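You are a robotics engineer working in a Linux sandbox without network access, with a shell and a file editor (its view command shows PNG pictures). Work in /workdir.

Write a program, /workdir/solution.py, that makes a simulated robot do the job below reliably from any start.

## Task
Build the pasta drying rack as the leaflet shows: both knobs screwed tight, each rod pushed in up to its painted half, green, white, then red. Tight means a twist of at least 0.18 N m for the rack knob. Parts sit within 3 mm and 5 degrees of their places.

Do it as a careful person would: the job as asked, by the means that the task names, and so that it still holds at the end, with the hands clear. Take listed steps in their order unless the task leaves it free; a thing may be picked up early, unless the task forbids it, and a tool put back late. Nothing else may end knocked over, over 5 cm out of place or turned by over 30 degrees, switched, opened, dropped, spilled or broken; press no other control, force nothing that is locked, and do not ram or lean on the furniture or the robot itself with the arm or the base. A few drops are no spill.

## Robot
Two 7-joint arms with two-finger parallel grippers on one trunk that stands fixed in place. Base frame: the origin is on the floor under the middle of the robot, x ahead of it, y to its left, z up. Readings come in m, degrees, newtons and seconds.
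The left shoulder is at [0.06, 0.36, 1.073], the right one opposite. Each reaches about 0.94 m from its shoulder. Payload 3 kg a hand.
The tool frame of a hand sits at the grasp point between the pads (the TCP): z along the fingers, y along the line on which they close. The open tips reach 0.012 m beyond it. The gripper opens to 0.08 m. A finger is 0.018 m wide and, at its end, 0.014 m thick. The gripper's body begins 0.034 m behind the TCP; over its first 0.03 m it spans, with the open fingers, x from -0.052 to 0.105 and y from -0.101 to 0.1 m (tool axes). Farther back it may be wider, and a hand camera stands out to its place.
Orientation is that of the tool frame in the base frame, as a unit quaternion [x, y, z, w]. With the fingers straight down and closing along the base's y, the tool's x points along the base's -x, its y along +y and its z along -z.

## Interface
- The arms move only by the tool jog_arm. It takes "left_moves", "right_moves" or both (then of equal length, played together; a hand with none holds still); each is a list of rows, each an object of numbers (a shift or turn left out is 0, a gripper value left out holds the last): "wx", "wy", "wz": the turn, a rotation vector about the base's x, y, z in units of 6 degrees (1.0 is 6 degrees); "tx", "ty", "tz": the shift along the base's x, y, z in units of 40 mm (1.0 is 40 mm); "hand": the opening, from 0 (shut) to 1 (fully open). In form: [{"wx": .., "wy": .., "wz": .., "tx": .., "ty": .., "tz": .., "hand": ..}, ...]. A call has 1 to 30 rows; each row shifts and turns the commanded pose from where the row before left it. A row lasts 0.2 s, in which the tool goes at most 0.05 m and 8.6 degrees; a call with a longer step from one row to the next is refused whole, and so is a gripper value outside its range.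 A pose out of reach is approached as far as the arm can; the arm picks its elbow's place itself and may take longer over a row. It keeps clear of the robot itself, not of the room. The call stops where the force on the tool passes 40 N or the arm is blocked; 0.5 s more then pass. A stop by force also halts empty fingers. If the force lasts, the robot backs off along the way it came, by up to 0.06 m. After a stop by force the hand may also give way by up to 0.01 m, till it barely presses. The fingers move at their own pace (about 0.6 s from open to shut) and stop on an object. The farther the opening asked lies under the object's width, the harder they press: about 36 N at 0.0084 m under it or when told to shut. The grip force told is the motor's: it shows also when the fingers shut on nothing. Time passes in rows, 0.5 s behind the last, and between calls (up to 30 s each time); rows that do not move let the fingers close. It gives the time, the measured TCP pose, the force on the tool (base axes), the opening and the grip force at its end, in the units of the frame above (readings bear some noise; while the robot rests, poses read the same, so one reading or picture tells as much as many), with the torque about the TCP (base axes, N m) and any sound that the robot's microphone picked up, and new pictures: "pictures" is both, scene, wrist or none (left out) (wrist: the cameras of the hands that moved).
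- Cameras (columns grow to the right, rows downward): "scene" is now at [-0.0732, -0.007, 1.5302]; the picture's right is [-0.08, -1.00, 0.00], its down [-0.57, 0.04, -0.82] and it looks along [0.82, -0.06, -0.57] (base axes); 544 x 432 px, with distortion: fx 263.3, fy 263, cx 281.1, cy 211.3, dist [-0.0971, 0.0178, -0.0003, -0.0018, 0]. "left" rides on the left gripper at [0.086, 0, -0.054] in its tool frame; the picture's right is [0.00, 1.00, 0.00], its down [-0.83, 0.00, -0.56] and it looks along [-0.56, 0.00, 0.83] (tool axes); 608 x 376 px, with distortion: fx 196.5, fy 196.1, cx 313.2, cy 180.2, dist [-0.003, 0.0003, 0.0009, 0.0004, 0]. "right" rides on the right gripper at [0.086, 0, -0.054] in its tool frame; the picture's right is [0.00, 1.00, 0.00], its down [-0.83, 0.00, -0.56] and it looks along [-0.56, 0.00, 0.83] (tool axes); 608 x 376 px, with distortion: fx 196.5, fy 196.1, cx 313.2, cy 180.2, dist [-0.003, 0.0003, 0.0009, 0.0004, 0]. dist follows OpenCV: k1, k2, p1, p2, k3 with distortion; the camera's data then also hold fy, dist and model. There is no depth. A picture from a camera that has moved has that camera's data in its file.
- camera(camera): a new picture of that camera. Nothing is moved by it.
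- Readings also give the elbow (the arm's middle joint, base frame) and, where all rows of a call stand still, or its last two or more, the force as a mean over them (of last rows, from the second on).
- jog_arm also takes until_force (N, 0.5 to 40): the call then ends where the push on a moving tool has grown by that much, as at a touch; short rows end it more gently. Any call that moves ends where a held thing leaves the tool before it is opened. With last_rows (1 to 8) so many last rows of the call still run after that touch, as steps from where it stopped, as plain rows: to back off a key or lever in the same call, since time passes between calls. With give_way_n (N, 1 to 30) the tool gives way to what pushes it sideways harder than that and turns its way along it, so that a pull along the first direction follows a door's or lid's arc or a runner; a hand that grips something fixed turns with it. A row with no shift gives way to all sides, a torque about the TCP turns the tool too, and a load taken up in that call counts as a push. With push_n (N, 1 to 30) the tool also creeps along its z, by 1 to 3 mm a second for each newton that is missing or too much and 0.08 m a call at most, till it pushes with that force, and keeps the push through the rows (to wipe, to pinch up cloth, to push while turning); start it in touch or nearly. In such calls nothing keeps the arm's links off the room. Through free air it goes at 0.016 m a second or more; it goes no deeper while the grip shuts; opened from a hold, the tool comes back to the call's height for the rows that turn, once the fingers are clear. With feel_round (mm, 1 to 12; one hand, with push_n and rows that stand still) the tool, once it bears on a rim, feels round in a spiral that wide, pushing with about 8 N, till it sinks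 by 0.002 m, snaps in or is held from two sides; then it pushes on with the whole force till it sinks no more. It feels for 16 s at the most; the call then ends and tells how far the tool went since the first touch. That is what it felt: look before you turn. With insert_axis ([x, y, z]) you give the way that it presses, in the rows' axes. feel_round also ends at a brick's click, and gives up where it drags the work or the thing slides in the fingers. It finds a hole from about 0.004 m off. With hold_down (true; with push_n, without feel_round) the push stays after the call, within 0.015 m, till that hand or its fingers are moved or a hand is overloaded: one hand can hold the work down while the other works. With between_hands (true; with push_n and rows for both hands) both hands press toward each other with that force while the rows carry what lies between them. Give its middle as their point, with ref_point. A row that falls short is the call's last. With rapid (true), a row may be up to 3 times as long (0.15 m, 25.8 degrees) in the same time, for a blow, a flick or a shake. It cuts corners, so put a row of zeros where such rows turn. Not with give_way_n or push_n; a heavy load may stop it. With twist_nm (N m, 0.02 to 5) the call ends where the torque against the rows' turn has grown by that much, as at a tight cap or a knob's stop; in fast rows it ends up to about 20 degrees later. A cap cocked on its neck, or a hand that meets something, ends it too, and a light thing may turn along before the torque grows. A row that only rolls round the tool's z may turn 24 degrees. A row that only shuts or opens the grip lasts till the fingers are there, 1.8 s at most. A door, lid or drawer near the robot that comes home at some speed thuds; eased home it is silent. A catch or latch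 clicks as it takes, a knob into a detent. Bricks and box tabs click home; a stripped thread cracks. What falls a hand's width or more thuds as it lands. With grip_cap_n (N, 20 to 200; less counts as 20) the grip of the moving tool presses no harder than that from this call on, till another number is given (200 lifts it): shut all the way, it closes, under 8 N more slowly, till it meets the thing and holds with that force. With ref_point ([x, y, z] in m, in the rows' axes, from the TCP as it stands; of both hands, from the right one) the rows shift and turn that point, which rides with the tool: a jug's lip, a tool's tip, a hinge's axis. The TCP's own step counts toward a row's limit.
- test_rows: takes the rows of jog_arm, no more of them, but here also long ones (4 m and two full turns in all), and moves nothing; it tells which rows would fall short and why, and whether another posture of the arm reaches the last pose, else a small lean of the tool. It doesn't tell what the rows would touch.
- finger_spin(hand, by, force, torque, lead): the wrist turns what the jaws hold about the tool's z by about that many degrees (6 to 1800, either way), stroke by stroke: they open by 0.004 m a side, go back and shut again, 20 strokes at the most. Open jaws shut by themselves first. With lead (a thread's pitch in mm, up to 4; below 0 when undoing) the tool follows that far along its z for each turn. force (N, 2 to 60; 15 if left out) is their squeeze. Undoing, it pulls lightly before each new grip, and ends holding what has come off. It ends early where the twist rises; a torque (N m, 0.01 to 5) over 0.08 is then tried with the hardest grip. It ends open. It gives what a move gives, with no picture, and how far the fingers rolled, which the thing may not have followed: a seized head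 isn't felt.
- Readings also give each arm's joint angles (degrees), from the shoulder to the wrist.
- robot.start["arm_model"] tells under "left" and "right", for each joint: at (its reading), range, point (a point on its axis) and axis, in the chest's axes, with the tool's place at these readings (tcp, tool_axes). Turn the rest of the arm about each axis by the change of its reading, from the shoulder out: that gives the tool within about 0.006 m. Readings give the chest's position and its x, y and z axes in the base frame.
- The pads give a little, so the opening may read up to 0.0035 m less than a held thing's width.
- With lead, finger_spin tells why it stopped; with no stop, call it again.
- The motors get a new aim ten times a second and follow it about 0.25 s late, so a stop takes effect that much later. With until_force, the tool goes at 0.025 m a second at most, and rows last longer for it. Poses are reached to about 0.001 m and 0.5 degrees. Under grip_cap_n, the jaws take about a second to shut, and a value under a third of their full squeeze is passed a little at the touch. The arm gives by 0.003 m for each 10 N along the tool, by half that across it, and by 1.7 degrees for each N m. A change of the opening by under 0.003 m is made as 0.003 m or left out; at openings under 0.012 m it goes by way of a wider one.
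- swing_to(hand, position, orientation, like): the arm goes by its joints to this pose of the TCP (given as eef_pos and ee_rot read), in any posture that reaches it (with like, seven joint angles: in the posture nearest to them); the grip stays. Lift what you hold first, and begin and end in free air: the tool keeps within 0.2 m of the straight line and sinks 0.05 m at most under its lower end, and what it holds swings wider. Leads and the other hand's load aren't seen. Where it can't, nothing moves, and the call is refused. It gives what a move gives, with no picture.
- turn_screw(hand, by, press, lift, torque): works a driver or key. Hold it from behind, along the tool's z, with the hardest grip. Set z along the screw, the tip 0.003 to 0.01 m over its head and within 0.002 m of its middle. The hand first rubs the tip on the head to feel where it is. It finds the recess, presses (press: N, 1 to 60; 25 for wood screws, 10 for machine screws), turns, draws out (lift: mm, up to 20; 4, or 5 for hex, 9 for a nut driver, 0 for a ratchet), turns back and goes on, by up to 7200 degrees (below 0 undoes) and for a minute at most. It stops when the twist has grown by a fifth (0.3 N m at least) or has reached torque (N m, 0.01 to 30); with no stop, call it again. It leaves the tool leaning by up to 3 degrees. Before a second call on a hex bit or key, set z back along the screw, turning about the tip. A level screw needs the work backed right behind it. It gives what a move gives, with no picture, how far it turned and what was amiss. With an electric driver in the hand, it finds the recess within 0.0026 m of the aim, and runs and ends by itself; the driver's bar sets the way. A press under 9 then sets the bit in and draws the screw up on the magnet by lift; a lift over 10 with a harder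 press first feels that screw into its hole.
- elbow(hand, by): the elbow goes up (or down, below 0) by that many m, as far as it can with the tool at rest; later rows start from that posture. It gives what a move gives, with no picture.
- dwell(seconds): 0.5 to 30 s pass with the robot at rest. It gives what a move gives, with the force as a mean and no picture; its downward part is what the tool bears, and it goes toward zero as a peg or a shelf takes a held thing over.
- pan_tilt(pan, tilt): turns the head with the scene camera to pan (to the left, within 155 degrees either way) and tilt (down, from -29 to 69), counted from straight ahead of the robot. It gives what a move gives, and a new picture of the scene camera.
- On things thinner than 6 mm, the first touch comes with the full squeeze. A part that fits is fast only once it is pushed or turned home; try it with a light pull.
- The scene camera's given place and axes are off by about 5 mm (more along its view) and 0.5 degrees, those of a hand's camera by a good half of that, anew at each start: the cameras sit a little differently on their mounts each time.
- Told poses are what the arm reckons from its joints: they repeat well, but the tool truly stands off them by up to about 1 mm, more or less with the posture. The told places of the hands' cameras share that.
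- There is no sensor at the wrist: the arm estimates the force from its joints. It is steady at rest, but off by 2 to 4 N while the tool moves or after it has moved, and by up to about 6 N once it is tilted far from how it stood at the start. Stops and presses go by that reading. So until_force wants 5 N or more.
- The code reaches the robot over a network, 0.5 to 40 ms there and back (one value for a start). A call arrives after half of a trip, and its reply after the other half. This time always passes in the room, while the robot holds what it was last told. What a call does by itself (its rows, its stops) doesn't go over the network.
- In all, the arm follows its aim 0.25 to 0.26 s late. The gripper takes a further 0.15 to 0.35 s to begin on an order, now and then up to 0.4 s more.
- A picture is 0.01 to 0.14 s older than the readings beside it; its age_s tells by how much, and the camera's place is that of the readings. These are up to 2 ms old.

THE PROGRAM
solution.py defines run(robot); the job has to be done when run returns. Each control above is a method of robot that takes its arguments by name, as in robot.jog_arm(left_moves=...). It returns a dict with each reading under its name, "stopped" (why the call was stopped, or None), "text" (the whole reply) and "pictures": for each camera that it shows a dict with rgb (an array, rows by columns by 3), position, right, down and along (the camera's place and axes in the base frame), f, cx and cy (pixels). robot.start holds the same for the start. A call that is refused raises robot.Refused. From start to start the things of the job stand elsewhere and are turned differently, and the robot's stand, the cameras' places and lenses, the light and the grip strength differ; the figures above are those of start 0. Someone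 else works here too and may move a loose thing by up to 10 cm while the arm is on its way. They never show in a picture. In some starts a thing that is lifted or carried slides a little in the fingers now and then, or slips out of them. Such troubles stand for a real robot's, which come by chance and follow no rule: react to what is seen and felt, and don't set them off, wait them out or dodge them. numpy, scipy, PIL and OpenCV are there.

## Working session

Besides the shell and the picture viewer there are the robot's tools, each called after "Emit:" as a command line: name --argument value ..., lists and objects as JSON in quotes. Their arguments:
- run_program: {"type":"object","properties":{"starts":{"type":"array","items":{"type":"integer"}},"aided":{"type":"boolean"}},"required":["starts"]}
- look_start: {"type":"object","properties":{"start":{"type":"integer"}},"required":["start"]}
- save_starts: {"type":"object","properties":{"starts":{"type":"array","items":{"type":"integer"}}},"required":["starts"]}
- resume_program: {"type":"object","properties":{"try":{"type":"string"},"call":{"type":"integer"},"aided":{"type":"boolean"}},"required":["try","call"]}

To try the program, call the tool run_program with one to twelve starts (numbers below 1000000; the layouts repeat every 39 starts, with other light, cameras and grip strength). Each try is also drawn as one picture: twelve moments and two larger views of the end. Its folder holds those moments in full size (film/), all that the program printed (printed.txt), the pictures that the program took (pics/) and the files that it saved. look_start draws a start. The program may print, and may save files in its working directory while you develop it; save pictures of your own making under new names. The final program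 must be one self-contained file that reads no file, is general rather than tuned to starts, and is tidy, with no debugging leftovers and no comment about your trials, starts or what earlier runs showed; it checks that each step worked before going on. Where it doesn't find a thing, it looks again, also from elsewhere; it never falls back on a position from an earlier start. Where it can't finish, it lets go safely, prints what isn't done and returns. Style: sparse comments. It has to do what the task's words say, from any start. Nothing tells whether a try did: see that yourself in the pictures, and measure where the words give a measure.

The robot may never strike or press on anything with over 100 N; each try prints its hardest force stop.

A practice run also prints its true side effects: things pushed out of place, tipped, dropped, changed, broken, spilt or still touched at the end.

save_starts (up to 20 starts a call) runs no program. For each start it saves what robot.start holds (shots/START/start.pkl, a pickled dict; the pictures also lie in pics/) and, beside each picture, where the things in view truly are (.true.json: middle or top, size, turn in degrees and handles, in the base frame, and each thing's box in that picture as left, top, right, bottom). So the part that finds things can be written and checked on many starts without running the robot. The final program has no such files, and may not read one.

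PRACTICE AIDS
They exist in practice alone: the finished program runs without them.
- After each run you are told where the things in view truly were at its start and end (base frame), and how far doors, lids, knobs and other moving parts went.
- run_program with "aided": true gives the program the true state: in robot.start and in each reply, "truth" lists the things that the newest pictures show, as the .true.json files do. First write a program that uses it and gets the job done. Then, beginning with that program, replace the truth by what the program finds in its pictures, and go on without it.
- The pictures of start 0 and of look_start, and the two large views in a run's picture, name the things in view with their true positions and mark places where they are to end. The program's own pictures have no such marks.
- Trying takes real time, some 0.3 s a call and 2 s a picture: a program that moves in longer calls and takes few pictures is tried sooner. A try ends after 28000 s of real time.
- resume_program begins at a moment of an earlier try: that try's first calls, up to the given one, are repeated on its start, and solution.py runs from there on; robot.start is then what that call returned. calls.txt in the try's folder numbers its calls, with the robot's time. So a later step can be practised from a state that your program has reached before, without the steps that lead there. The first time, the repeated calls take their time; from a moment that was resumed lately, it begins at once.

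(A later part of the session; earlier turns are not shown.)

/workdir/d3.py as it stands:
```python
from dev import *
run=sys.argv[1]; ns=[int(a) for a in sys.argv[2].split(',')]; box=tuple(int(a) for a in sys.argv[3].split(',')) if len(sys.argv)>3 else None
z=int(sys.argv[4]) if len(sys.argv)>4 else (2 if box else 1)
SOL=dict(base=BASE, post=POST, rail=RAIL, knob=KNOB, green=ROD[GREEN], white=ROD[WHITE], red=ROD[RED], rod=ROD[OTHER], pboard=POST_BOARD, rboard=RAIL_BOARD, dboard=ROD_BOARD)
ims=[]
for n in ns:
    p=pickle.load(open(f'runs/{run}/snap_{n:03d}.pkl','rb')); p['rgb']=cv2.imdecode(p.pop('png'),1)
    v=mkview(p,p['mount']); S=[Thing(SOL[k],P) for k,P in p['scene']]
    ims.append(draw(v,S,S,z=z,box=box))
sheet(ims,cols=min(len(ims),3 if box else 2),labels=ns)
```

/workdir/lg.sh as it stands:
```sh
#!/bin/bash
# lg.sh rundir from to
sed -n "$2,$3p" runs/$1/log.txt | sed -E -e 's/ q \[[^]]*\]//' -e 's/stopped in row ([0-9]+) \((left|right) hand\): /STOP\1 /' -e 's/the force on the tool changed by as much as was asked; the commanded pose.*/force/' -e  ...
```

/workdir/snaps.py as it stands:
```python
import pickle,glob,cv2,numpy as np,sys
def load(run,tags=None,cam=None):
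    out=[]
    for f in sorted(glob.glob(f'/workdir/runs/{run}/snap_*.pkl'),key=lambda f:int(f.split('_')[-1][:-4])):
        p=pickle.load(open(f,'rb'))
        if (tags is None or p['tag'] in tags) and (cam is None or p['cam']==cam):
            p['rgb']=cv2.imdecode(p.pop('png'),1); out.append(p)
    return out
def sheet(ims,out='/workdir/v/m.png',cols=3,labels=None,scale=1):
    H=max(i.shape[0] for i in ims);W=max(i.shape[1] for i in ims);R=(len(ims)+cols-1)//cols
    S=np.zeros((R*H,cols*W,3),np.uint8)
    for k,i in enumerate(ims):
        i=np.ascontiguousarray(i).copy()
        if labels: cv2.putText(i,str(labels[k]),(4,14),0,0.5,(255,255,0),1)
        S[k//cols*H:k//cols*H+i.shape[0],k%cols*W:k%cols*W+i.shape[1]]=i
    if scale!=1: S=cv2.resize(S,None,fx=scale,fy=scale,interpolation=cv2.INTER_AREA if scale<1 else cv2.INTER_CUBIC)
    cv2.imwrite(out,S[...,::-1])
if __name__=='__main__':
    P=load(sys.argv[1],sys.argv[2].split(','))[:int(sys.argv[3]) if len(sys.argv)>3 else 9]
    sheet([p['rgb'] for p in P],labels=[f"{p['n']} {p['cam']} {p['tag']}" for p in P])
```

Emit:
run_program --starts '[0,7,13,28,48,55,62,44,50,73,58,70]' --aided true

```text
start 0: the program ran to its end; ended at 819 s after 487 calls; force stops 0; side effects: none; picture: runs/015_start0/film.png
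truly, at the start (base frame, m): rack post middle [0.739, 0.298, 0.89], turned -90.0 degrees; rack post middle [0.811, 0.298, 0.89], turned -90.0 degrees; rack rail middle [0.682, 0.033, 0.797], turned -90.0 degrees; green drying rod middle [0.715, -0.21, 0.79], turned -91.0 degrees; green drying rod middle [0.712, -0.352, 0.79], turned -91.0 degrees; white drying rod middle [0.715, -0.174, 0.79], turned -91.0 degrees; white drying rod middle [0.714, -0.282, 0.79], turned -91.0 degrees; white drying rod middle [0.712, -0.39, 0.79], turned -91.0 degrees; red drying rod middle [0.714, -0.246, 0.79], turned -91.0 degrees; red drying rod middle [0.713, -0.318, 0.79], turned -91.0 degrees; rack knob middle [0.66, 0.378, 0.807], turned -90.0 degrees; rack knob middle [0.66, 0.298, 0.807], turned -90.0 degrees; rail board middle [0.682, 0.033, 0.771], turned -90.0 degrees; pasta rack base middle [0.82, 0.033, 0.779], turned -90.0 degrees; post board middle [0.735, 0.353, 0.783], turned -90.0 degrees; rod board middle [0.714, -0.281, 0.774], turned -91.0 degrees
truly, at the end (base frame, m): rack post middle [0.821, -0.107, 0.881], turned -91.0 degrees; rack post middle [0.82, 0.173, 0.881], turned -91.0 degrees; rack rail middle [0.82, 0.033, 0.973], turned -90.0 degrees; green drying rod middle [0.818, 0.138, 0.973], turned -88.0 degrees; green drying rod middle [0.82, 0.103, 0.973], turned -90.0 degrees; white drying rod middle [0.82, 0.068, 0.973], turned -90.0 degrees; white drying rod middle [0.82, 0.033, 0.973], turned -89.0 degrees; white drying rod middle [0.82, -0.002, 0.973], turned -89.0 degrees; red drying rod middle [0.82, -0.037, 0.973], turned -89.0 degrees; red drying rod middle [0.821, -0.072, 0.973], turned -89.0 degrees; rack knob middle [0.821, -0.107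, 1.001], turned -54.0 degrees; rack knob middle [0.82, 0.173, 1.001], turned -72.0 degrees; post board middle [0.735, 0.353, 0.783], turned -90.0 degrees
The rack is built.

start 7: the program ran to its end; ended at 876 s after 506 calls; force stops 0; side effects: none; picture: runs/015_start7/film.png
truly, at the start (base frame, m): rack post middle [0.789, 0.298, 0.89], turned -90.0 degrees; rack post middle [0.861, 0.298, 0.89], turned -90.0 degrees; rack rail middle [0.732, 0.033, 0.797], turned -90.0 degrees; green drying rod middle [0.808, -0.21, 0.79], turned -89.0 degrees; green drying rod middle [0.809, -0.352, 0.79], turned -89.0 degrees; white drying rod middle [0.807, -0.174, 0.79], turned -89.0 degrees; white drying rod middle [0.808, -0.282, 0.79], turned -89.0 degrees; white drying rod middle [0.81, -0.39, 0.79], turned -89.0 degrees; red drying rod middle [0.808, -0.246, 0.79], turned -89.0 degrees; red drying rod middle [0.809, -0.318, 0.79], turned -89.0 degrees; rack knob middle [0.71, 0.378, 0.807], turned -90.0 degrees; rack knob middle [0.71, 0.298, 0.807], turned -90.0 degrees; post board middle [0.785, 0.353, 0.783], turned -90.0 degrees; rod board middle [0.808, -0.281, 0.774], turned -89.0 degrees; rail board middle [0.732, 0.033, 0.771], turned -90.0 degrees
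truly, at the end (base frame, m): rack post middle [0.831, -0.106, 0.881], turned -90.0 degrees; rack post middle [0.827, 0.174, 0.881], turned -90.0 degrees; rack rail middle [0.828, 0.034, 0.973], turned -89.0 degrees; green drying rod middle [0.826, 0.138, 0.973], turned -88.0 degrees; green drying rod middle [0.826, 0.104, 0.973], turned -90.0 degrees; white drying rod middle [0.826, 0.069, 0.973], turned -89.0 degrees; white drying rod middle [0.828, 0.034, 0.973], turned -89.0 degrees; white drying rod middle [0.828, -0.001, 0.973], turned -88.0 degrees; red drying rod middle [0.829, -0.036, 0.973], turned -89.0 degrees; red drying rod middle [0.829, -0.071, 0.973], turned -89.0 degrees; rack knob middle [0.831, -0.106, 1.001], turned -51.0 degrees; rack knob middle [0.827, 0.174, 1.001], turned -73.0 degrees
The rack is built.

start 13: the program ran to its end; ended at 824 s after 497 calls; force stops 0; side effects: none; picture: runs/015_start13/film.png
truly, at the start (base frame, m): rack post middle [0.724, 0.445, 0.89], turned -88.0 degrees; rack post middle [0.796, 0.447, 0.89], turned -88.0 degrees; rack rail middle [0.682, 0.183, 0.797], turned -90.0 degrees; green drying rod middle [0.735, -0.066, 0.79], turned -90.0 degrees; green drying rod middle [0.735, -0.208, 0.79], turned -90.0 degrees; white drying rod middle [0.735, -0.03, 0.79], turned -90.0 degrees; white drying rod middle [0.735, -0.138, 0.79], turned -90.0 degrees; white drying rod middle [0.735, -0.246, 0.79], turned -90.0 degrees; red drying rod middle [0.735, -0.102, 0.79], turned -90.0 degrees; red drying rod middle [0.735, -0.174, 0.79], turned -90.0 degrees; rack knob middle [0.642, 0.523, 0.807], turned -88.0 degrees; rack knob middle [0.645, 0.443, 0.807], turned -88.0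 degrees; rod board middle [0.735, -0.137, 0.774], turned -90.0 degrees; rail board middle [0.682, 0.183, 0.771], turned -90.0 degrees; pasta rack base middle [0.82, 0.183, 0.779], turned -90.0 degrees; post board middle [0.718, 0.5, 0.783], turned -88.0 degrees
truly, at the end (base frame, m): rack post middle [0.819, 0.043, 0.881], turned -92.0 degrees; rack post middle [0.821, 0.324, 0.881], turned -92.0 degrees; rack rail middle [0.82, 0.184, 0.973], turned -90.0 degrees; green drying rod middle [0.82, 0.289, 0.973], turned -90.0 degrees; green drying rod middle [0.819, 0.253, 0.973], turned -91.0 degrees; white drying rod middle [0.819, 0.219, 0.973], turned -89.0 degrees; white drying rod middle [0.819, 0.184, 0.973], turned -91.0 degrees; white drying rod middle [0.819, 0.149, 0.973], turned -89.0 degrees; red drying rod middle [0.819, 0.113, 0.973], turned -90.0 degrees; red drying rod middle [0.819, 0.078, 0.973], turned -90.0 degrees; rack knob middle [0.819, 0.043, 1.001], turned -71.0 degrees; rack knob middle [0.821, 0.324, 1.001], turned -78.0 degrees; post board middle [0.718, 0.5, 0.783], turned -88.0 degrees
The rack is built.

start 28: the program ran to its end; ended at 919 s after 560 calls; force stops 1, the hardest at 40 N; side effects: none; picture: runs/015_start28/film.png
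truly, at the start (base frame, m): rack post middle [0.789, 0.448, 0.89], turned -90.0 degrees; rack post middle [0.861, 0.448, 0.89], turned -90.0 degrees; rack rail middle [0.732, 0.183, 0.797], turned -90.0 degrees; green drying rod middle [0.794, -0.056, 0.79], turned -89.0 degrees; green drying rod middle [0.796, -0.198, 0.79], turned -90.0 degrees; white drying rod middle [0.794, -0.02, 0.79], turned -89.0 degrees; white drying rod middle [0.795, -0.128, 0.79], turned -89.0 degrees; white drying rod middle [0.796, -0.236, 0.79], turned -89.0 degrees; red drying rod middle [0.795, -0.092, 0.79], turned -89.0 degrees; red drying rod middle [0.795, -0.164, 0.79], turned -89.0 degrees; rack knob middle [0.71, 0.528, 0.807], turned -90.0 degrees; rack knob middle [0.71, 0.448, 0.807], turned -90.0 degrees; rod board middle [0.795, -0.127, 0.774], turned -89.0 degrees; rail board middle [0.732, 0.183, 0.771], turned -90.0 degrees
truly, at the end (base frame, m): rack post middle [0.85, 0.045, 0.881], turned -91.0 degrees; rack post middle [0.849, 0.326, 0.882], turned -91.0 degrees; rack rail middle [0.849, 0.186, 0.973], turned -90.0 degrees; green drying rod middle [0.848, 0.291, 0.973], turned -89.0 degrees; green drying rod middle [0.848, 0.256, 0.973], turned -89.0 degrees; white drying rod middle [0.849, 0.221, 0.973], turned -89.0 degrees; white drying rod middle [0.848, 0.186, 0.973], turned -87.0 degrees; white drying rod middle [0.849, 0.151, 0.973], turned -90.0 degrees; red drying rod middle [0.849, 0.116, 0.973], turned -88.0 degrees; red drying rod middle [0.849, 0.081, 0.973], turned -88.0 degrees; rack knob middle [0.85, 0.045, 1.001], turned -70.0 degrees; rack knob middle [0.849, 0.326, 1.001], turned -57.0 degrees; post board middle [0.785, 0.503,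 0.783], turned -90.0 degrees
Trouble: the right arm was stopped
The rack is built.

start 48: the program ran to its end; ended at 903 s after 547 calls; force stops 0; side effects: none; picture: runs/015_start48/film.png
truly, at the start (base frame, m): rack post middle [0.78, 0.344, 0.89], turned -89.0 degrees; rack post middle [0.852, 0.346, 0.89], turned -89.0 degrees; rack rail middle [0.732, 0.083, 0.797], turned -90.0 degrees; green drying rod middle [0.769, -0.158, 0.79], turned -88.0 degrees; green drying rod middle [0.773, -0.3, 0.79], turned -88.0 degrees; white drying rod middle [0.768, -0.122, 0.79], turned -88.0 degrees; white drying rod middle [0.771, -0.23, 0.79], turned -88.0 degrees; white drying rod middle [0.774, -0.338, 0.79], turned -88.0 degrees; red drying rod middle [0.77, -0.194, 0.79], turned -88.0 degrees; red drying rod middle [0.772, -0.266, 0.79], turned -88.0 degrees; rack knob middle [0.699, 0.422, 0.807], turned -89.0 degrees; rack knob middle [0.701, 0.342, 0.807], turned -89.0 degrees; rail board middle [0.732, 0.083, 0.771], turned -90.0 degrees; rod board middle [0.771, -0.229, 0.774], turned -88.0 degrees; post board middle [0.775, 0.399, 0.783], turned -89.0 degrees
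truly, at the end (base frame, m): rack post middle [0.841, -0.052, 0.882], turned -91.0 degrees; rack post middle [0.84, 0.228, 0.881], turned -91.0 degrees; rack rail middle [0.84, 0.088, 0.973], turned -90.0 degrees; green drying rod middle [0.839, 0.193, 0.973], turned -86.0 degrees; green drying rod middle [0.839, 0.158, 0.973], turned -90.0 degrees; white drying rod middle [0.839, 0.123, 0.973], turned -88.0 degrees; white drying rod middle [0.84, 0.088, 0.973], turned -89.0 degrees; white drying rod middle [0.839, 0.053, 0.973], turned -88.0 degrees; red drying rod middle [0.84, 0.018, 0.973], turned -89.0 degrees; red drying rod middle [0.84, -0.017, 0.973], turned -89.0 degrees; rack knob middle [0.841, -0.052, 1.001], turned -49.0 degrees; rack knob middle [0.84, 0.228, 1.001], turned -67.0 degrees
The rack is built.

start 55: the program ran to its end; ended at 946 s after 590 calls; force stops 2, the hardest at 40 N; side effects: none; picture: runs/015_start55/film.png
truly, at the start (base frame, m): rack post middle [0.789, 0.448, 0.89], turned -90.0 degrees; rack post middle [0.861, 0.448, 0.89], turned -90.0 degrees; rack rail middle [0.732, 0.183, 0.797], turned -90.0 degrees; green drying rod middle [0.767, -0.061, 0.79], turned -92.0 degrees; green drying rod middle [0.762, -0.202, 0.79], turned -92.0 degrees; white drying rod middle [0.768, -0.025, 0.79], turned -92.0 degrees; white drying rod middle [0.764, -0.133, 0.79], turned -92.0 degrees; white drying rod middle [0.761, -0.241, 0.79], turned -92.0 degrees; red drying rod middle [0.765, -0.097, 0.79], turned -92.0 degrees; red drying rod middle [0.763, -0.169, 0.79], turned -92.0 degrees; rack knob middle [0.71, 0.528, 0.807], turned -90.0 degrees; rack knob middle [0.71, 0.448, 0.807],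 turned -90.0 degrees; rail board middle [0.732, 0.183, 0.771], turned -90.0 degrees; rod board middle [0.764, -0.131, 0.774], turned -92.0 degrees
truly, at the end (base frame, m): rack post middle [0.831, 0.052, 0.881], turned -106.0 degrees; rack post middle [0.903, 0.323, 0.881], turned -106.0 degrees; rack rail middle [0.867, 0.188, 0.973], turned -105.0 degrees; green drying rod middle [0.893, 0.29, 0.973], turned -105.0 degrees; green drying rod middle [0.885, 0.256, 0.973], turned -106.0 degrees; white drying rod middle [0.875, 0.222, 0.973], turned -105.0 degrees; white drying rod middle [0.866, 0.188, 0.973], turned -105.0 degrees; white drying rod middle [0.858, 0.154, 0.973], turned -102.0 degrees; red drying rod middle [0.849, 0.12, 0.973], turned -105.0 degrees; red drying rod middle [0.84, 0.086, 0.973], turned -102.0 degrees; rack knob middle [0.831, 0.052, 1.001], turned -88.0 degrees; rack knob middle [0.903, 0.323, 1.001], turned -60.0 degrees; post board middle [0.785, 0.503, 0.783], turned -90.0 degrees
Trouble: the left arm was stopped
Trouble: the left arm was stopped
The rack is built.

start 62: the program ran to its end; ended at 473 s after 300 calls; force stops 0; side effects: none; picture: runs/015_start62/film.png
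truly, at the start (base frame, m): rack post middle [0.789, 0.398, 0.89], turned -90.0 degrees; rack post middle [0.861, 0.398, 0.89], turned -90.0 degrees; rack rail middle [0.732, 0.133, 0.797], turned -90.0 degrees; green drying rod middle [0.785, -0.116, 0.79], turned -90.0 degrees; green drying rod middle [0.785, -0.258, 0.79], turned -90.0 degrees; white drying rod middle [0.785, -0.08, 0.79], turned -90.0 degrees; white drying rod middle [0.785, -0.188, 0.79], turned -90.0 degrees; white drying rod middle [0.785, -0.296, 0.79], turned -90.0 degrees; red drying rod middle [0.785, -0.152, 0.79], turned -90.0 degrees; red drying rod middle [0.785, -0.224, 0.79], turned -90.0 degrees; rack knob middle [0.71, 0.478, 0.807], turned -90.0 degrees; rack knob middle [0.71, 0.398, 0.807], turned -90.0 degrees; rail board middle [0.732, 0.133, 0.771], turned -90.0 degrees; rod board middle [0.785, -0.187, 0.774], turned -90.0 degrees; pasta rack base middle [0.87, 0.133, 0.779], turned -90.0 degrees
truly, at the end (base frame, m): rack post middle [0.844, -0.007, 0.881], turned -92.0 degrees; rack post middle [0.845, 0.273, 0.881], turned -90.0 degrees; rack rail middle [0.845, 0.134, 0.973], turned -90.0 degrees; green drying rod middle [0.785, -0.116, 0.79], turned -90.0 degrees; green drying rod middle [0.785, -0.258, 0.79], turned -90.0 degrees; white drying rod middle [0.785, -0.08, 0.79], turned -90.0 degrees; white drying rod middle [0.785, -0.188, 0.79], turned -90.0 degrees; white drying rod middle [0.785, -0.296, 0.79], turned -90.0 degrees; red drying rod middle [0.785, -0.152, 0.79], turned -90.0 degrees; red drying rod middle [0.785, -0.224, 0.79], turned -90.0 degrees; rack knob middle [0.844, -0.007, 1.001], turned -67.0 degrees; rack knob middle [0.988,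 0.216, 0.776], turned -152.0 degrees; post board middle [0.785, 0.453, 0.783], turned -90.0 degrees
Trouble: a knob is not on its stud
Trouble: a part is not to be seen
Trouble: the grip missed
Trouble: a part is not to be seen
Not done: left knob, rod 1, rod 2, rod 3, rod 4, rod 5, rod 6, rod 7

start 44: the program ran to its end; ended at 854 s after 525 calls; force stops 0; side effects: none; picture: runs/015_start44/film.png
truly, at the start (base frame, m): rack post middle [0.739, 0.298, 0.89], turned -90.0 degrees; rack post middle [0.811, 0.298, 0.89], turned -90.0 degrees; rack rail middle [0.682, 0.033, 0.797], turned -90.0 degrees; green drying rod middle [0.706, -0.207, 0.79], turned -91.0 degrees; green drying rod middle [0.702, -0.349, 0.79], turned -91.0 degrees; white drying rod middle [0.707, -0.171, 0.79], turned -91.0 degrees; white drying rod middle [0.704, -0.279, 0.79], turned -91.0 degrees; white drying rod middle [0.701, -0.387, 0.79], turned -91.0 degrees; red drying rod middle [0.705, -0.243, 0.79], turned -91.0 degrees; red drying rod middle [0.703, -0.315, 0.79], turned -91.0 degrees; rack knob middle [0.66, 0.378, 0.807], turned -90.0 degrees; rack knob middle [0.66, 0.298, 0.807], turned -90.0 degrees; rail board middle [0.682, 0.033, 0.771], turned -90.0 degrees; post board middle [0.735, 0.353, 0.783], turned -90.0 degrees; pasta rack base middle [0.82, 0.033, 0.779], turned -90.0 degrees; rod board middle [0.704, -0.278, 0.774], turned -91.0 degrees
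truly, at the end (base frame, m): rack post middle [0.835, -0.109, 0.882], turned -88.0 degrees; rack post middle [0.82, 0.171, 0.882], turned -88.0 degrees; rack rail middle [0.827, 0.03, 0.973], turned -87.0 degrees; green drying rod middle [0.821, 0.135, 0.973], turned -85.0 degrees; green drying rod middle [0.823, 0.1, 0.973], turned -88.0 degrees; white drying rod middle [0.825, 0.065, 0.973], turned -87.0 degrees; white drying rod middle [0.827, 0.03, 0.973], turned -87.0 degrees; white drying rod middle [0.829, -0.004, 0.973], turned -87.0 degrees; red drying rod middle [0.83, -0.039, 0.973], turned -87.0 degrees; red drying rod middle [0.832, -0.074, 0.973], turned -87.0 degrees; rack knob middle [0.835, -0.109, 1.001], turned -65.0 degrees; rack knob middle [0.82, 0.171, 1.001], turned -68.0 degrees; post board middle [0.735, 0.353, 0.783], turned -90.0 degrees
The rack is built.

start 50: the program ran to its end; ended at 821 s after 496 calls; force stops 0; side effects: none; picture: runs/015_start50/film.png
truly, at the start (base frame, m): rack post middle [0.739, 0.298, 0.89], turned -90.0 degrees; rack post middle [0.811, 0.298, 0.89], turned -90.0 degrees; rack rail middle [0.682, 0.033, 0.797], turned -90.0 degrees; green drying rod middle [0.7, -0.208, 0.79], turned -88.0 degrees; green drying rod middle [0.704, -0.349, 0.79], turned -88.0 degrees; white drying rod middle [0.699, -0.172, 0.79], turned -88.0 degrees; white drying rod middle [0.702, -0.28, 0.79], turned -88.0 degrees; white drying rod middle [0.705, -0.388, 0.79], turned -88.0 degrees; red drying rod middle [0.701, -0.244, 0.79], turned -88.0 degrees; red drying rod middle [0.703, -0.316, 0.79], turned -88.0 degrees; rack knob middle [0.66, 0.378, 0.807], turned -90.0 degrees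; rack knob middle [0.66, 0.298, 0.807], turned -90.0 degrees; rail board middle [0.682, 0.033, 0.771], turned -90.0 degrees; rod board middle [0.702, -0.278, 0.774], turned -88.0 degrees; post board middle [0.735, 0.353, 0.783], turned -90.0 degrees
truly, at the end (base frame, m): rack post middle [0.821, -0.103, 0.881], turned -91.0 degrees; rack post middle [0.822, 0.177, 0.882], turned -91.0 degrees; rack rail middle [0.821, 0.037, 0.973], turned -90.0 degrees; green drying rod middle [0.821, 0.142, 0.973], turned -89.0 degrees; green drying rod middle [0.821, 0.107, 0.973], turned -91.0 degrees; white drying rod middle [0.821, 0.072, 0.973], turned -90.0 degrees; white drying rod middle [0.821, 0.037, 0.973], turned -91.0 degrees; white drying rod middle [0.821, 0.002, 0.973], turned -92.0 degrees; red drying rod middle [0.82, -0.033, 0.973], turned -91.0 degrees; red drying rod middle [0.82, -0.068, 0.973], turned -90.0 degrees; rack knob middle [0.821, -0.103, 1.001], turned -61.0 degrees; rack knob middle [0.822, 0.177, 1.001], turned -107.0 degrees; post board middle [0.735, 0.353, 0.783], turned -90.0 degrees
The rack is built.

start 73: the program ran to its end; ended at 717 s after 403 calls; force stops 0; side effects: none; picture: runs/015_start73/film.png
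truly, at the start (base frame, m): rack post middle [0.789, 0.398, 0.89], turned -90.0 degrees; rack post middle [0.861, 0.398, 0.89], turned -90.0 degrees; rack rail middle [0.732, 0.133, 0.797], turned -90.0 degrees; green drying rod middle [0.758, -0.114, 0.79], turned -90.0 degrees; green drying rod middle [0.757, -0.255, 0.79], turned -90.0 degrees; white drying rod middle [0.758, -0.078, 0.79], turned -90.0 degrees; white drying rod middle [0.758, -0.186, 0.79], turned -90.0 degrees; white drying rod middle [0.757, -0.294, 0.79], turned -90.0 degrees; red drying rod middle [0.758, -0.15, 0.79], turned -90.0 degrees; red drying rod middle [0.757, -0.222, 0.79], turned -90.0 degrees; rack knob middle [0.71, 0.478, 0.807], turned -90.0 degrees; rack knob middle [0.71, 0.398, 0.807], turned -90.0 degrees; rail board middle [0.732, 0.133, 0.771], turned -90.0 degrees; rod board middle [0.758, -0.184, 0.774], turned -90.0 degrees; post board middle [0.785, 0.453, 0.783], turned -90.0 degrees; pasta rack base middle [0.87, 0.133, 0.779], turned -90.0 degrees
truly, at the end (base frame, m): rack post middle [0.848, -0.006, 0.882], turned -91.0 degrees; rack post middle [0.846, 0.275, 0.882], turned -91.0 degrees; rack rail middle [0.846, 0.135, 0.973], turned -90.0 degrees; green drying rod middle [0.845, 0.239, 0.973], turned -89.0 degrees; green drying rod middle [0.757, -0.255, 0.79], turned -90.0 degrees; white drying rod middle [0.758, -0.078, 0.79], turned -90.0 degrees; white drying rod middle [0.758, -0.186, 0.79], turned -90.0 degrees; white drying rod middle [0.757, -0.294, 0.79], turned -90.0 degrees; red drying rod middle [0.758, -0.15, 0.79], turned -90.0 degrees; red drying rod middle [0.757, -0.222, 0.79], turned -90.0 degrees; rack knob middle [0.848,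 -0.006, 1.001], turned -61.0 degrees; rack knob middle [0.846, 0.275, 1.001], turned -66.0 degrees; post board middle [0.785, 0.453, 0.783], turned -90.0 degrees
Trouble: a part is not where it was
Trouble: a part is not where it was
Trouble: a part is not where it was
Trouble: a part is not where it was
Not done: rod 2, rod 3, rod 4, rod 5, rod 6, rod 7

start 58: the program ran to its end; ended at 803 s after 473 calls; force stops 0; side effects: none; picture: runs/015_start58/film.png
truly, at the start (base frame, m): rack post middle [0.739, 0.498, 0.89], turned -90.0 degrees; rack post middle [0.811, 0.498, 0.89], turned -90.0 degrees; rack rail middle [0.682, 0.233, 0.797], turned -90.0 degrees; green drying rod middle [0.735, -0.016, 0.79], turned -90.0 degrees; green drying rod middle [0.735, -0.158, 0.79], turned -90.0 degrees; white drying rod middle [0.735, 0.02, 0.79], turned -90.0 degrees; white drying rod middle [0.735, -0.088, 0.79], turned -90.0 degrees; white drying rod middle [0.735, -0.196, 0.79], turned -90.0 degrees; red drying rod middle [0.735, -0.052, 0.79], turned -90.0 degrees; red drying rod middle [0.735, -0.124, 0.79], turned -90.0 degrees; rack knob middle [0.66, 0.578, 0.807], turned -90.0 degrees; rack knob middle [0.66, 0.498, 0.807], turned -90.0 degrees; rail board middle [0.682, 0.233, 0.771], turned -90.0 degrees; rod board middle [0.735, -0.087, 0.774], turned -90.0 degrees
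truly, at the end (base frame, m): rack post middle [0.819, 0.093, 0.881], turned -91.0 degrees; rack post middle [0.82, 0.373, 0.881], turned -92.0 degrees; rack rail middle [0.819, 0.234, 0.973], turned -90.0 degrees; green drying rod middle [0.819, 0.339, 0.973], turned -89.0 degrees; green drying rod middle [0.818, 0.303, 0.973], turned -90.0 degrees; white drying rod middle [0.819, 0.269, 0.973], turned -90.0 degrees; white drying rod middle [0.819, 0.234, 0.973], turned -90.0 degrees; white drying rod middle [0.819, 0.198, 0.973], turned -87.0 degrees; red drying rod middle [0.819, 0.163, 0.973], turned -88.0 degrees; red drying rod middle [0.819, 0.128, 0.973], turned -89.0 degrees; rack knob middle [0.819, 0.093, 1.001], turned -77.0 degrees; rack knob middle [0.82, 0.373, 1.001], turned -75.0 degrees; post board middle [0.735, 0.553, 0.783], turned -90.0 degrees
The rack is built.

start 70: the program ran to its end; ended at 823 s after 491 calls; force stops 0; side effects: none; picture: runs/015_start70/film.png
truly, at the start (base frame, m): rack post middle [0.739, 0.398, 0.89], turned -90.0 degrees; rack post middle [0.811, 0.398, 0.89], turned -90.0 degrees; rack rail middle [0.682, 0.133, 0.797], turned -90.0 degrees; green drying rod middle [0.735, -0.116, 0.79], turned -90.0 degrees; green drying rod middle [0.735, -0.258, 0.79], turned -90.0 degrees; white drying rod middle [0.735, -0.08, 0.79], turned -90.0 degrees; white drying rod middle [0.735, -0.188, 0.79], turned -90.0 degrees; white drying rod middle [0.735, -0.296, 0.79], turned -90.0 degrees; red drying rod middle [0.735, -0.152, 0.79], turned -90.0 degrees; red drying rod middle [0.735, -0.224, 0.79], turned -90.0 degrees; rack knob middle [0.66, 0.478, 0.807], turned -90.0 degrees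; rack knob middle [0.66, 0.398, 0.807], turned -90.0 degrees; rod board middle [0.735, -0.187, 0.774], turned -90.0 degrees; rail board middle [0.682, 0.133, 0.771], turned -90.0 degrees
truly, at the end (base frame, m): rack post middle [0.82, -0.006, 0.881], turned -91.0 degrees; rack post middle [0.821, 0.274, 0.881], turned -92.0 degrees; rack rail middle [0.82, 0.135, 0.973], turned -90.0 degrees; green drying rod middle [0.82, 0.239, 0.973], turned -90.0 degrees; green drying rod middle [0.819, 0.204, 0.973], turned -89.0 degrees; white drying rod middle [0.819, 0.169, 0.973], turned -89.0 degrees; white drying rod middle [0.819, 0.134, 0.973], turned -89.0 degrees; white drying rod middle [0.819, 0.099, 0.973], turned -90.0 degrees; red drying rod middle [0.819, 0.064, 0.973], turned -90.0 degrees; red drying rod middle [0.819, 0.029, 0.973], turned -90.0 degrees; rack knob middle [0.82, -0.006, 1.001], turned -72.0 degrees; rack knob middle [0.821, 0.274, 1.001], turned -99.0 degrees; post board middle [0.735, 0.453, 0.783], turned -90.0 degrees
The rack is built.
```

```bash
cd /workdir && cp solution.py old/sol_015.py && cp -r src old/src_v2; n=$(grep -n FAILED runs/015_start62/log.txt | head -1 | cut -d: -f1); ./lg.sh 015_start62 $((n-30)) $((n+1)) 150; echo; n=$(grep -n FAILED runs/015_start73/log.txt | head -1 | cut -d: -f1); ./lg.sh 015_start73 $((n-7)) $((n+1)) 150
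```

```text
238 look left set_knob/knob_gap
      fit 0.2s 0.85 base d5.4 err[1.6 0.6] -0.6
      fit 0.0s 1.00 knob d3.6 err[-0.3 -0.1 0.8]
239 t400 l start_knob/overview [655.2 252.9 1078.2] e [-0.4 -0.7 -1.8] [0.0 -0.4 -0.1] F [1 -1 3] Tz 0.06 o47.7 
241 look left start_knob/overview
      fit 0.2s 0.85 base d1.3 err[1.9 -0.3] -0.8
      fit 0.1s 1.00 pboard d1.1 err[-0.8 -0.4] 0.0
242 t403 l set_knob/start_knob [689.7 417.2 992.9] e [0.5 -0.4 0.9] [-0.1 0.0 -0.1] F [0 -0 -1] Tz 0.03 o55.6 
243 t405 l start_knob/pick [709.6 397.0 862.0] e [0.4 -0.6 0.0] [-0.1 0.0 -0.1] F [-1 0 0] Tz 0.04 o55.6 
245 look left start_knob/pick
      fit 0.0s 1.00 knob d2.1 err[1.2 -1.1 0.5]
246 t408 l start_knob/pick [711.1 397.3 812.8] e [0.3 -0.2 0.8] [0.2 0.1 -0.1] F [1 -2 2] Tz 0.09 o55.6 
247 t409 l start_knob/pick [711.2 397.5 812.6] e [0.4 0.0 0.6] [0.2 0.1 0.0] F [1 -2 1] Tz 0.13 o30.7 
248 t411 l set_knob/start_knob [710.6 397.2 852.2] e [-0.2 -0.3 0.2] [0.2 0.1 0.0] F [0 -1 -2] Tz 0.03 o30.7 
249 t413 l set_knob/start_knob [710.9 397.8 1052.7] e [0.1 0.3 0.7] [0.3 0.1 0.1] F [-1 -1 1] Tz -0.07 o30.7 
250 t414 l set_knob/start_knob [787.0 271.9 1049.6] e [-0.2 -1.4 0.5] [0.2 0.1 -0.3] F [-0 -0 0] Tz 0.04 o30.7 
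251 t415 l set_knob/start_knob [847.4 273.5 1029.2] e [0.2 0.3 0.1] [0.2 0.1 0.0] F [0 -2 2] Tz 0.0 o30.7 
253 look left set_knob/start_knob
      fit 0.0s 0.92 knob d1.9 err[-0.9 -1.0 0.7]
      fit 0.0s 0.92 knob d1.9 err[-0.9 -1.0 0.7]
      fit 0.0s 0.92 knob d1.9 err[-0.9 -1.0 0.7]
      fit 0.2s 0.92 base d0.9 err[2.1 -0.3] -0.6
254 t418 l set_knob/start_knob [848.5 272.7 1021.3] e [-0.0 -0.2 0.9] [0.2 -0.1 0.1] F [0 -1 2] Tz 0.0 o30.7 
255 t420 l set_knob/start_knob [848.9 272.7 1014.4] e [0.4 -0.2 7.0] [0.2 0.0 0.1] F [0 -2 2] Tz 0.1 o30.7 STOP7 force
256 t421 l set_knob/start_knob [848.9 272.2 1014.6] e [0.2 -0.1 0.2] [-0.2 -0.2 0.0] F [0 -1 -0] Tz -0.01 o30.7 
257 t423 l set_knob/start_knob [841.0 275.7 1053.5] e [-0.3 -0.4 -0.0] [-0.0 -0.1 0.0] F [0 -2 0] Tz 0.04 o47.7 heard: thud
258 t424 l set_knob/knob_gap [778.2 280.4 1062.5] e [0.3 0.0 -0.5] [0.1 -0.2 0.1] F [2 0 0] Tz -0.01 o47.7 
260 look left set_knob/knob_gap
      fit 0.2s 0.90 base d1.3 err[1.4 -0.5] -0.7
      fit 0.0s 0.05 knob d1.8 err[-140.8 56.5 231.1]
FAILED a knob is not on its stud
261 t426 l  [777.9 280.3 1062.9] e [-0.0 -0.1 -0.1] [0.1 -0.1 -0.1] F [1 0 1] Tz -0.01 o55.6 

355 t658 l set_rod/fetch_rod [480.5 499.6 1099.7] e [0.5 -0.4 -0.3] [0.2 0.0 0.2] F [3 0 1] Tz -0.18 o19.9 
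356 t662 r set_rod/fetch_rod [626.1 -259.7 953.0] e [-0.1 -2.3 0.0] [0.0 0.3 0.0] F [-0 0 1] Tz -0.03 o22.6 
358 look right set_rod/fetch_rod
      fit 0.3s 0.92 dboard d1.2 err[-0.3 -0.8] -0.2
359 t665 r fetch_rod/pick [674.0 -257.7 862.5] e [-0.4 -1.2 -0.5] [-0.0 -0.0 -0.3] F [0 -0 2] Tz -0.06 o22.6 
361 look right fetch_rod/pick
      fit 0.0s 0.19 green d2.0 err[0.9 -0.3 -0.5] -0.4
FAILED a part is not where it was
362 t667 l  [479.6 499.2 1099.5] e [-0.4 -0.8 -0.5] [0.2 0.0 0.2] F [3 -1 0] Tz -0.03 o27.9 
```

```bash
cd /workdir && python3 d3.py 015_start62 241,253 100,0,520,330 2 && cp v/m.png v/m1.png && python3 d3.py 015_start73 358,361 130,0,500,330 2; grep -n "base d" runs/015_start62/log.txt | cut -c1-60 | tail -22; python3 -c "
import pickle
for n in (241,253):
    p=pickle.load(open('runs/015_start62/snap_%d.pkl'%n,'rb')); print([(t['name'],t['centre'],t['yaw'],t['tilt']) for t in p['truth'] if t['name'] in('rack post','pasta rack base','rack rail','rack knob')], p['mount'][:3,3])"
```

```text
20:      fit 2.4s 0.93 base d3.3 err[0.1 -0.8] 0.1; pboard d
25:      fit 0.1s 0.78 base d0.4 err[0.3 -1.0] 0.0
33:      fit 0.1s 0.56 base d4.9 err[0.5 -0.2] -0.3
37:      fit 0.0s 0.97 base d1.5 err[-0.8 0.5] -0.3
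54:      fit 0.1s 0.87 base d1.0 err[-1.1 -0.3] -0.2
56:      fit 0.2s 0.93 base d0.3 err[-1.3 -0.3] -0.3; post d
64:      fit 0.0s 0.99 base d1.0 err[-0.6 -0.3] -0.4
82:      fit 0.2s 0.96 base d0.7 err[-0.1 -0.7] -0.3
84:      fit 0.2s 0.96 base d1.1 err[-0.4 0.2] -0.4; post d1
92:      fit 0.1s 0.99 base d0.7 err[-0.6 0.8] -0.4
109:      fit 0.2s 0.87 base d2.5 err[-0.6 -1.6] -0.5
113:      fit 0.2s 0.90 base d0.7 err[-0.8 -1.1] -0.4; rail 
121:      fit 0.1s 0.72 base d2.0 err[-1.2 0.4] -0.2
136:      fit 0.2s 0.87 base d2.1 err[-0.5 0.2] 0.2
143:      fit 0.1s 0.88 base d4.1 err[0.9 -0.3] -0.6
254:      fit 0.2s 0.85 base d5.4 err[1.6 0.6] -0.6
258:      fit 0.2s 0.85 base d1.3 err[1.9 -0.3] -0.8
274:      fit 0.2s 0.92 base d0.9 err[2.1 -0.3] -0.6
281:      fit 0.2s 0.90 base d1.3 err[1.4 -0.5] -0.7
292:      fit 0.2s 0.83 base d1.1 err[1.8 0.3] -0.6
304:      fit 0.2s 0.87 base d0.1 err[1.7 0.3] -0.6
321:      fit 0.1s 0.87 base d0.5 err[1.3 0.2] -0.7
[('rack post', [0.844, -0.007, 0.881], -92.0, 0), ('rack post', [0.845, 0.273, 0.881], -90.0, 0), ('rack rail', [0.845, 0.134, 0.973], -90.0, 0), ('rack knob', [0.844, -0.007, 1.001], -67.0, 0), ('rack knob', [0.71, 0.398, 0.807], -90.0, 0), ('pasta rack base', [0.844, 0.133, 0.779], -90.0, 0)] [ 0.0864237   0.00014026 -0.05374888]
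[('rack post', [0.844, -0.007, 0.881], -92.0, 0), ('rack post', [0.845, 0.273, 0.881], -90.0, 0), ('rack rail', [0.845, 0.134, 0.973], -90.0, 0), ('rack knob', [0.844, -0.007, 1.001], -67.0, 0), ('rack knob', [0.847, 0.274, 1.025], -59.0, 0), ('pasta rack base', [0.844, 0.133, 0.779], -90.0, 0)] [ 0.0864237   0.00014026 -0.05374888]
```

View /workdir/v/m1.png

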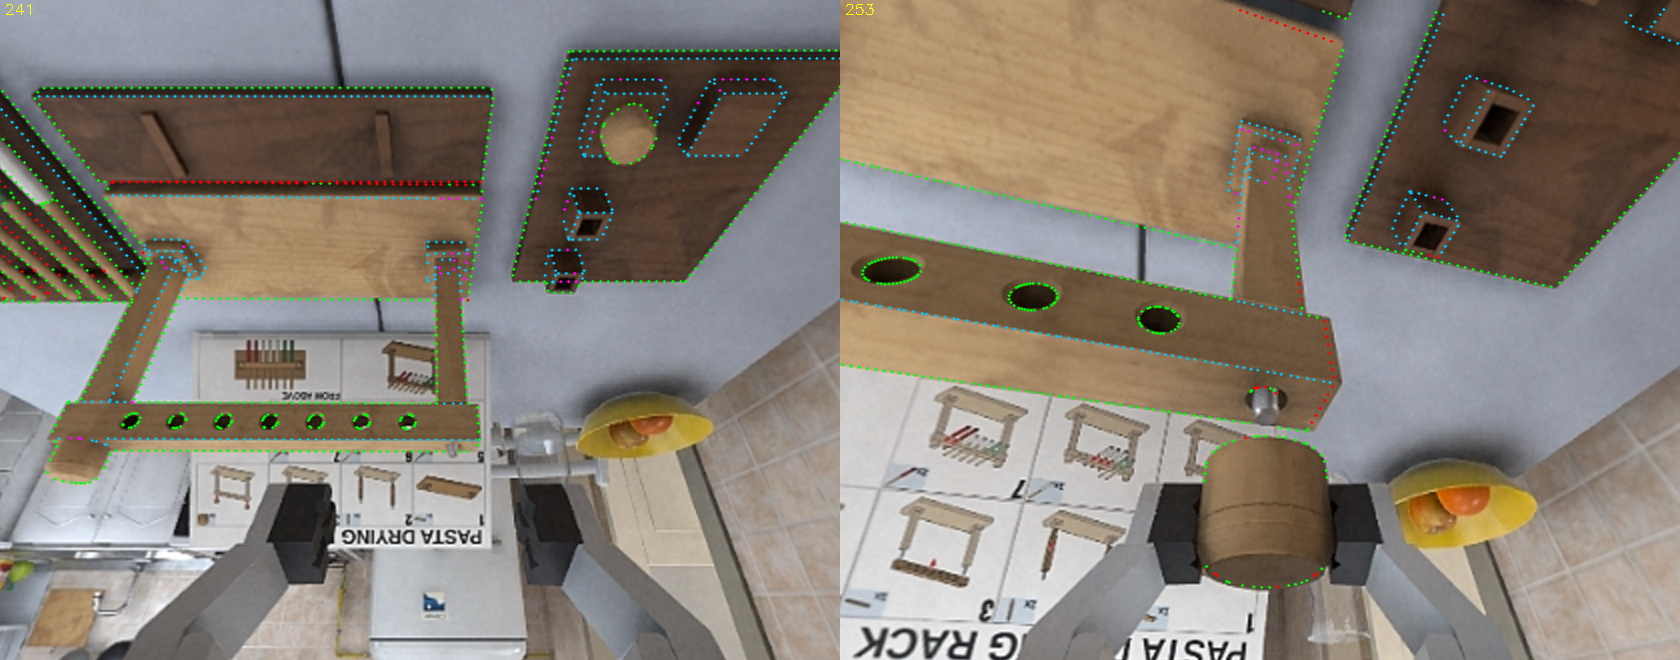

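View /workdir/v/m.png

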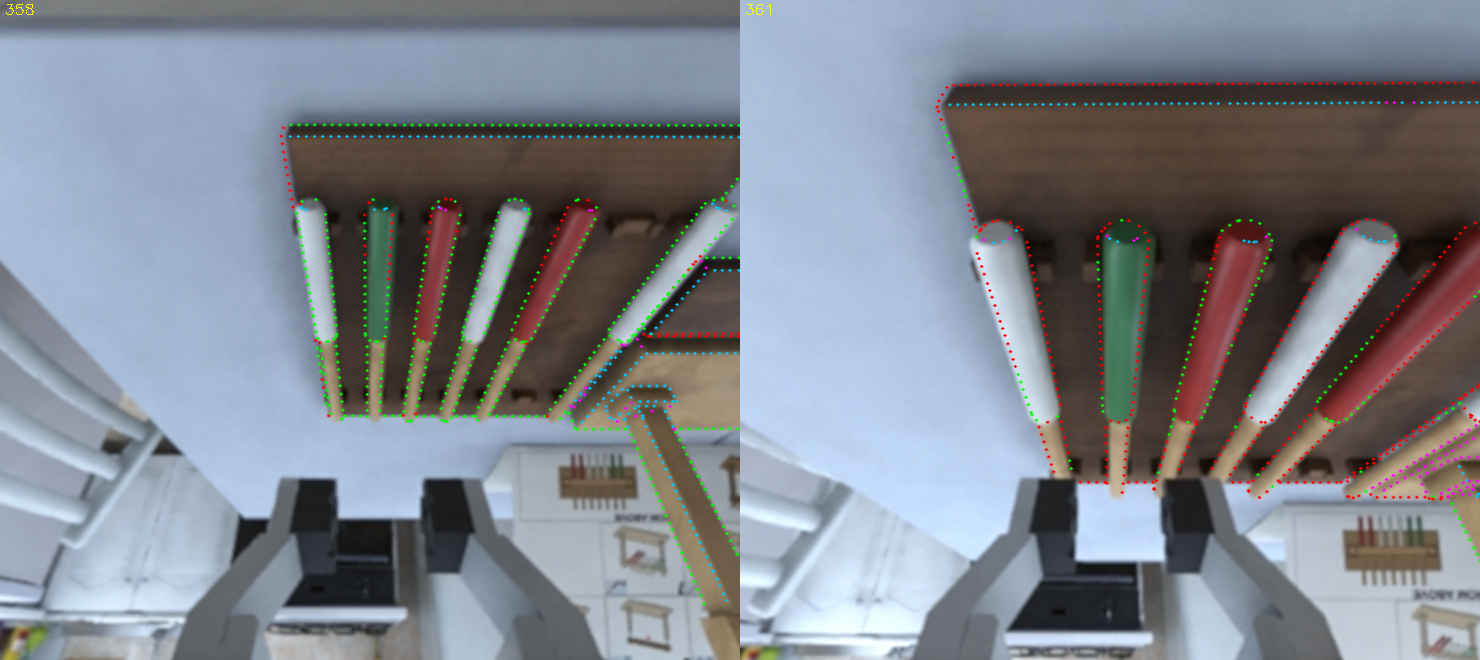

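```bash
cd /workdir && for r in 28 55; do for n in $(grep -n FAILED runs/015_start$r/log.txt | cut -d: -f1); do sed -n "$((n-5)),$((n))p" runs/015_start$r/log.txt | cut -c1-200 | sed 's/stopped in row/STOP/;s/ hand): the//' ; echo; done; done; for r in 44 55; do python3 - <<E
from snaps import *
last=None
for p in load('015_start$r'):
    b=[(t['centre'][:2],t['yaw']) for t in p['truth'] if 'base' in t['name']]
    if b and b!=last: print($r,p['n'],p['tag'],b); last=b
E
done
```

```text
      fit 0.3s 0.94 dboard d1.0 err[-0.4 -0.5] -0.5
336 t634 r fetch_rod/pick [693.0 -201.6 862.2] e [-1.2 -1.2 -0.8] [-0.2 -0.0 0.1] F [0 -1 2] Tz -0.02 o23.2 q [13 29 -0 118 -18 14 30] 
338 look right fetch_rod/pick
      fit 0.0s 0.94 green d2.0 err[-0.4 0.2 -0.5] 0.4
339 t637 r fetch_rod/pick [695.0 -198.8 800.7] e [-0.6 -1.5 7.2] [-0.1 -0.2 0.4] F [1 -0 2] Tz 0.05 o23.2 q [15 38 -3 115 -19 8 32] stops so far: 1, the hardest at 40 N | STOP 6 (right hand)
FAILED the right arm was stopped

      fit 0.3s 0.92 dboard d1.3 err[-1.0 -1.2] 0.3
362 t639 l fetch_rod/pick [658.5 -201.1 862.9] e [-1.3 1.0 -0.1] [-0.2 0.2 0.7] F [-0 2 -1] Tz -0.11 o22.9 q [49 59 -6 62 -12 46 53] 
364 look left fetch_rod/pick
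      fit 0.0s 0.94 green d2.0 err[-0.6 -1.7 -0.5] 0.1
365 t642 l fetch_rod/pick [660.1 -199.7 800.3] e [-1.5 1.2 6.8] [-0.2 0.4 0.5] F [1 0 1] Tz -0.14 o22.9 q [48 66 -6 59 -12 42 53] stops so far: 1, the hardest at 40 N | STOP 6 (left hand): t
FAILED the left arm was stopped

      fit 0.3s 0.92 dboard d0.8 err[-0.8 -1.7] 0.2
375 t662 l fetch_rod/pick [661.1 -200.3 862.8] e [0.4 -0.6 -0.2] [0.1 0.1 -0.1] F [1 2 -1] Tz -0.08 o22.9 q [58 61 -21 62 5 45 44] stops so far: 1, the hardest at 40 N
377 look left fetch_rod/pick
      fit 0.0s 0.93 green d0.4 err[-0.5 -1.2 -0.5] 0.2
378 t665 l fetch_rod/pick [660.2 -200.3 800.6] e [0.2 -0.8 7.2] [0.2 0.2 -0.3] F [0 2 -1] Tz -0.13 o22.9 q [57 68 -20 59 6 41 45] stops so far: 2, the hardest at 40 N | STOP 6 (left hand): t
FAILED the left arm was stopped

44 4 survey [([0.82, 0.033], -90.0)]
44 183 set_knob/knob_gap [([0.819, 0.033], -90.0)]
44 268 set_knob/knob_gap [([0.819, 0.034], -90.0)]
44 428 set_rod/enter_rod [([0.828, 0.031], -87.0)]
55 4 survey [([0.87, 0.183], -90.0)]
55 31 draw_base_near [([0.849, 0.183], -89.0)]
55 60 set_post/overview [([0.85, 0.183], -89.0)]
55 226 set_knob/knob_gap [([0.877, 0.184], -101.0)]
55 325 set_knob/knob_gap [([0.867, 0.187], -105.0)]
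```

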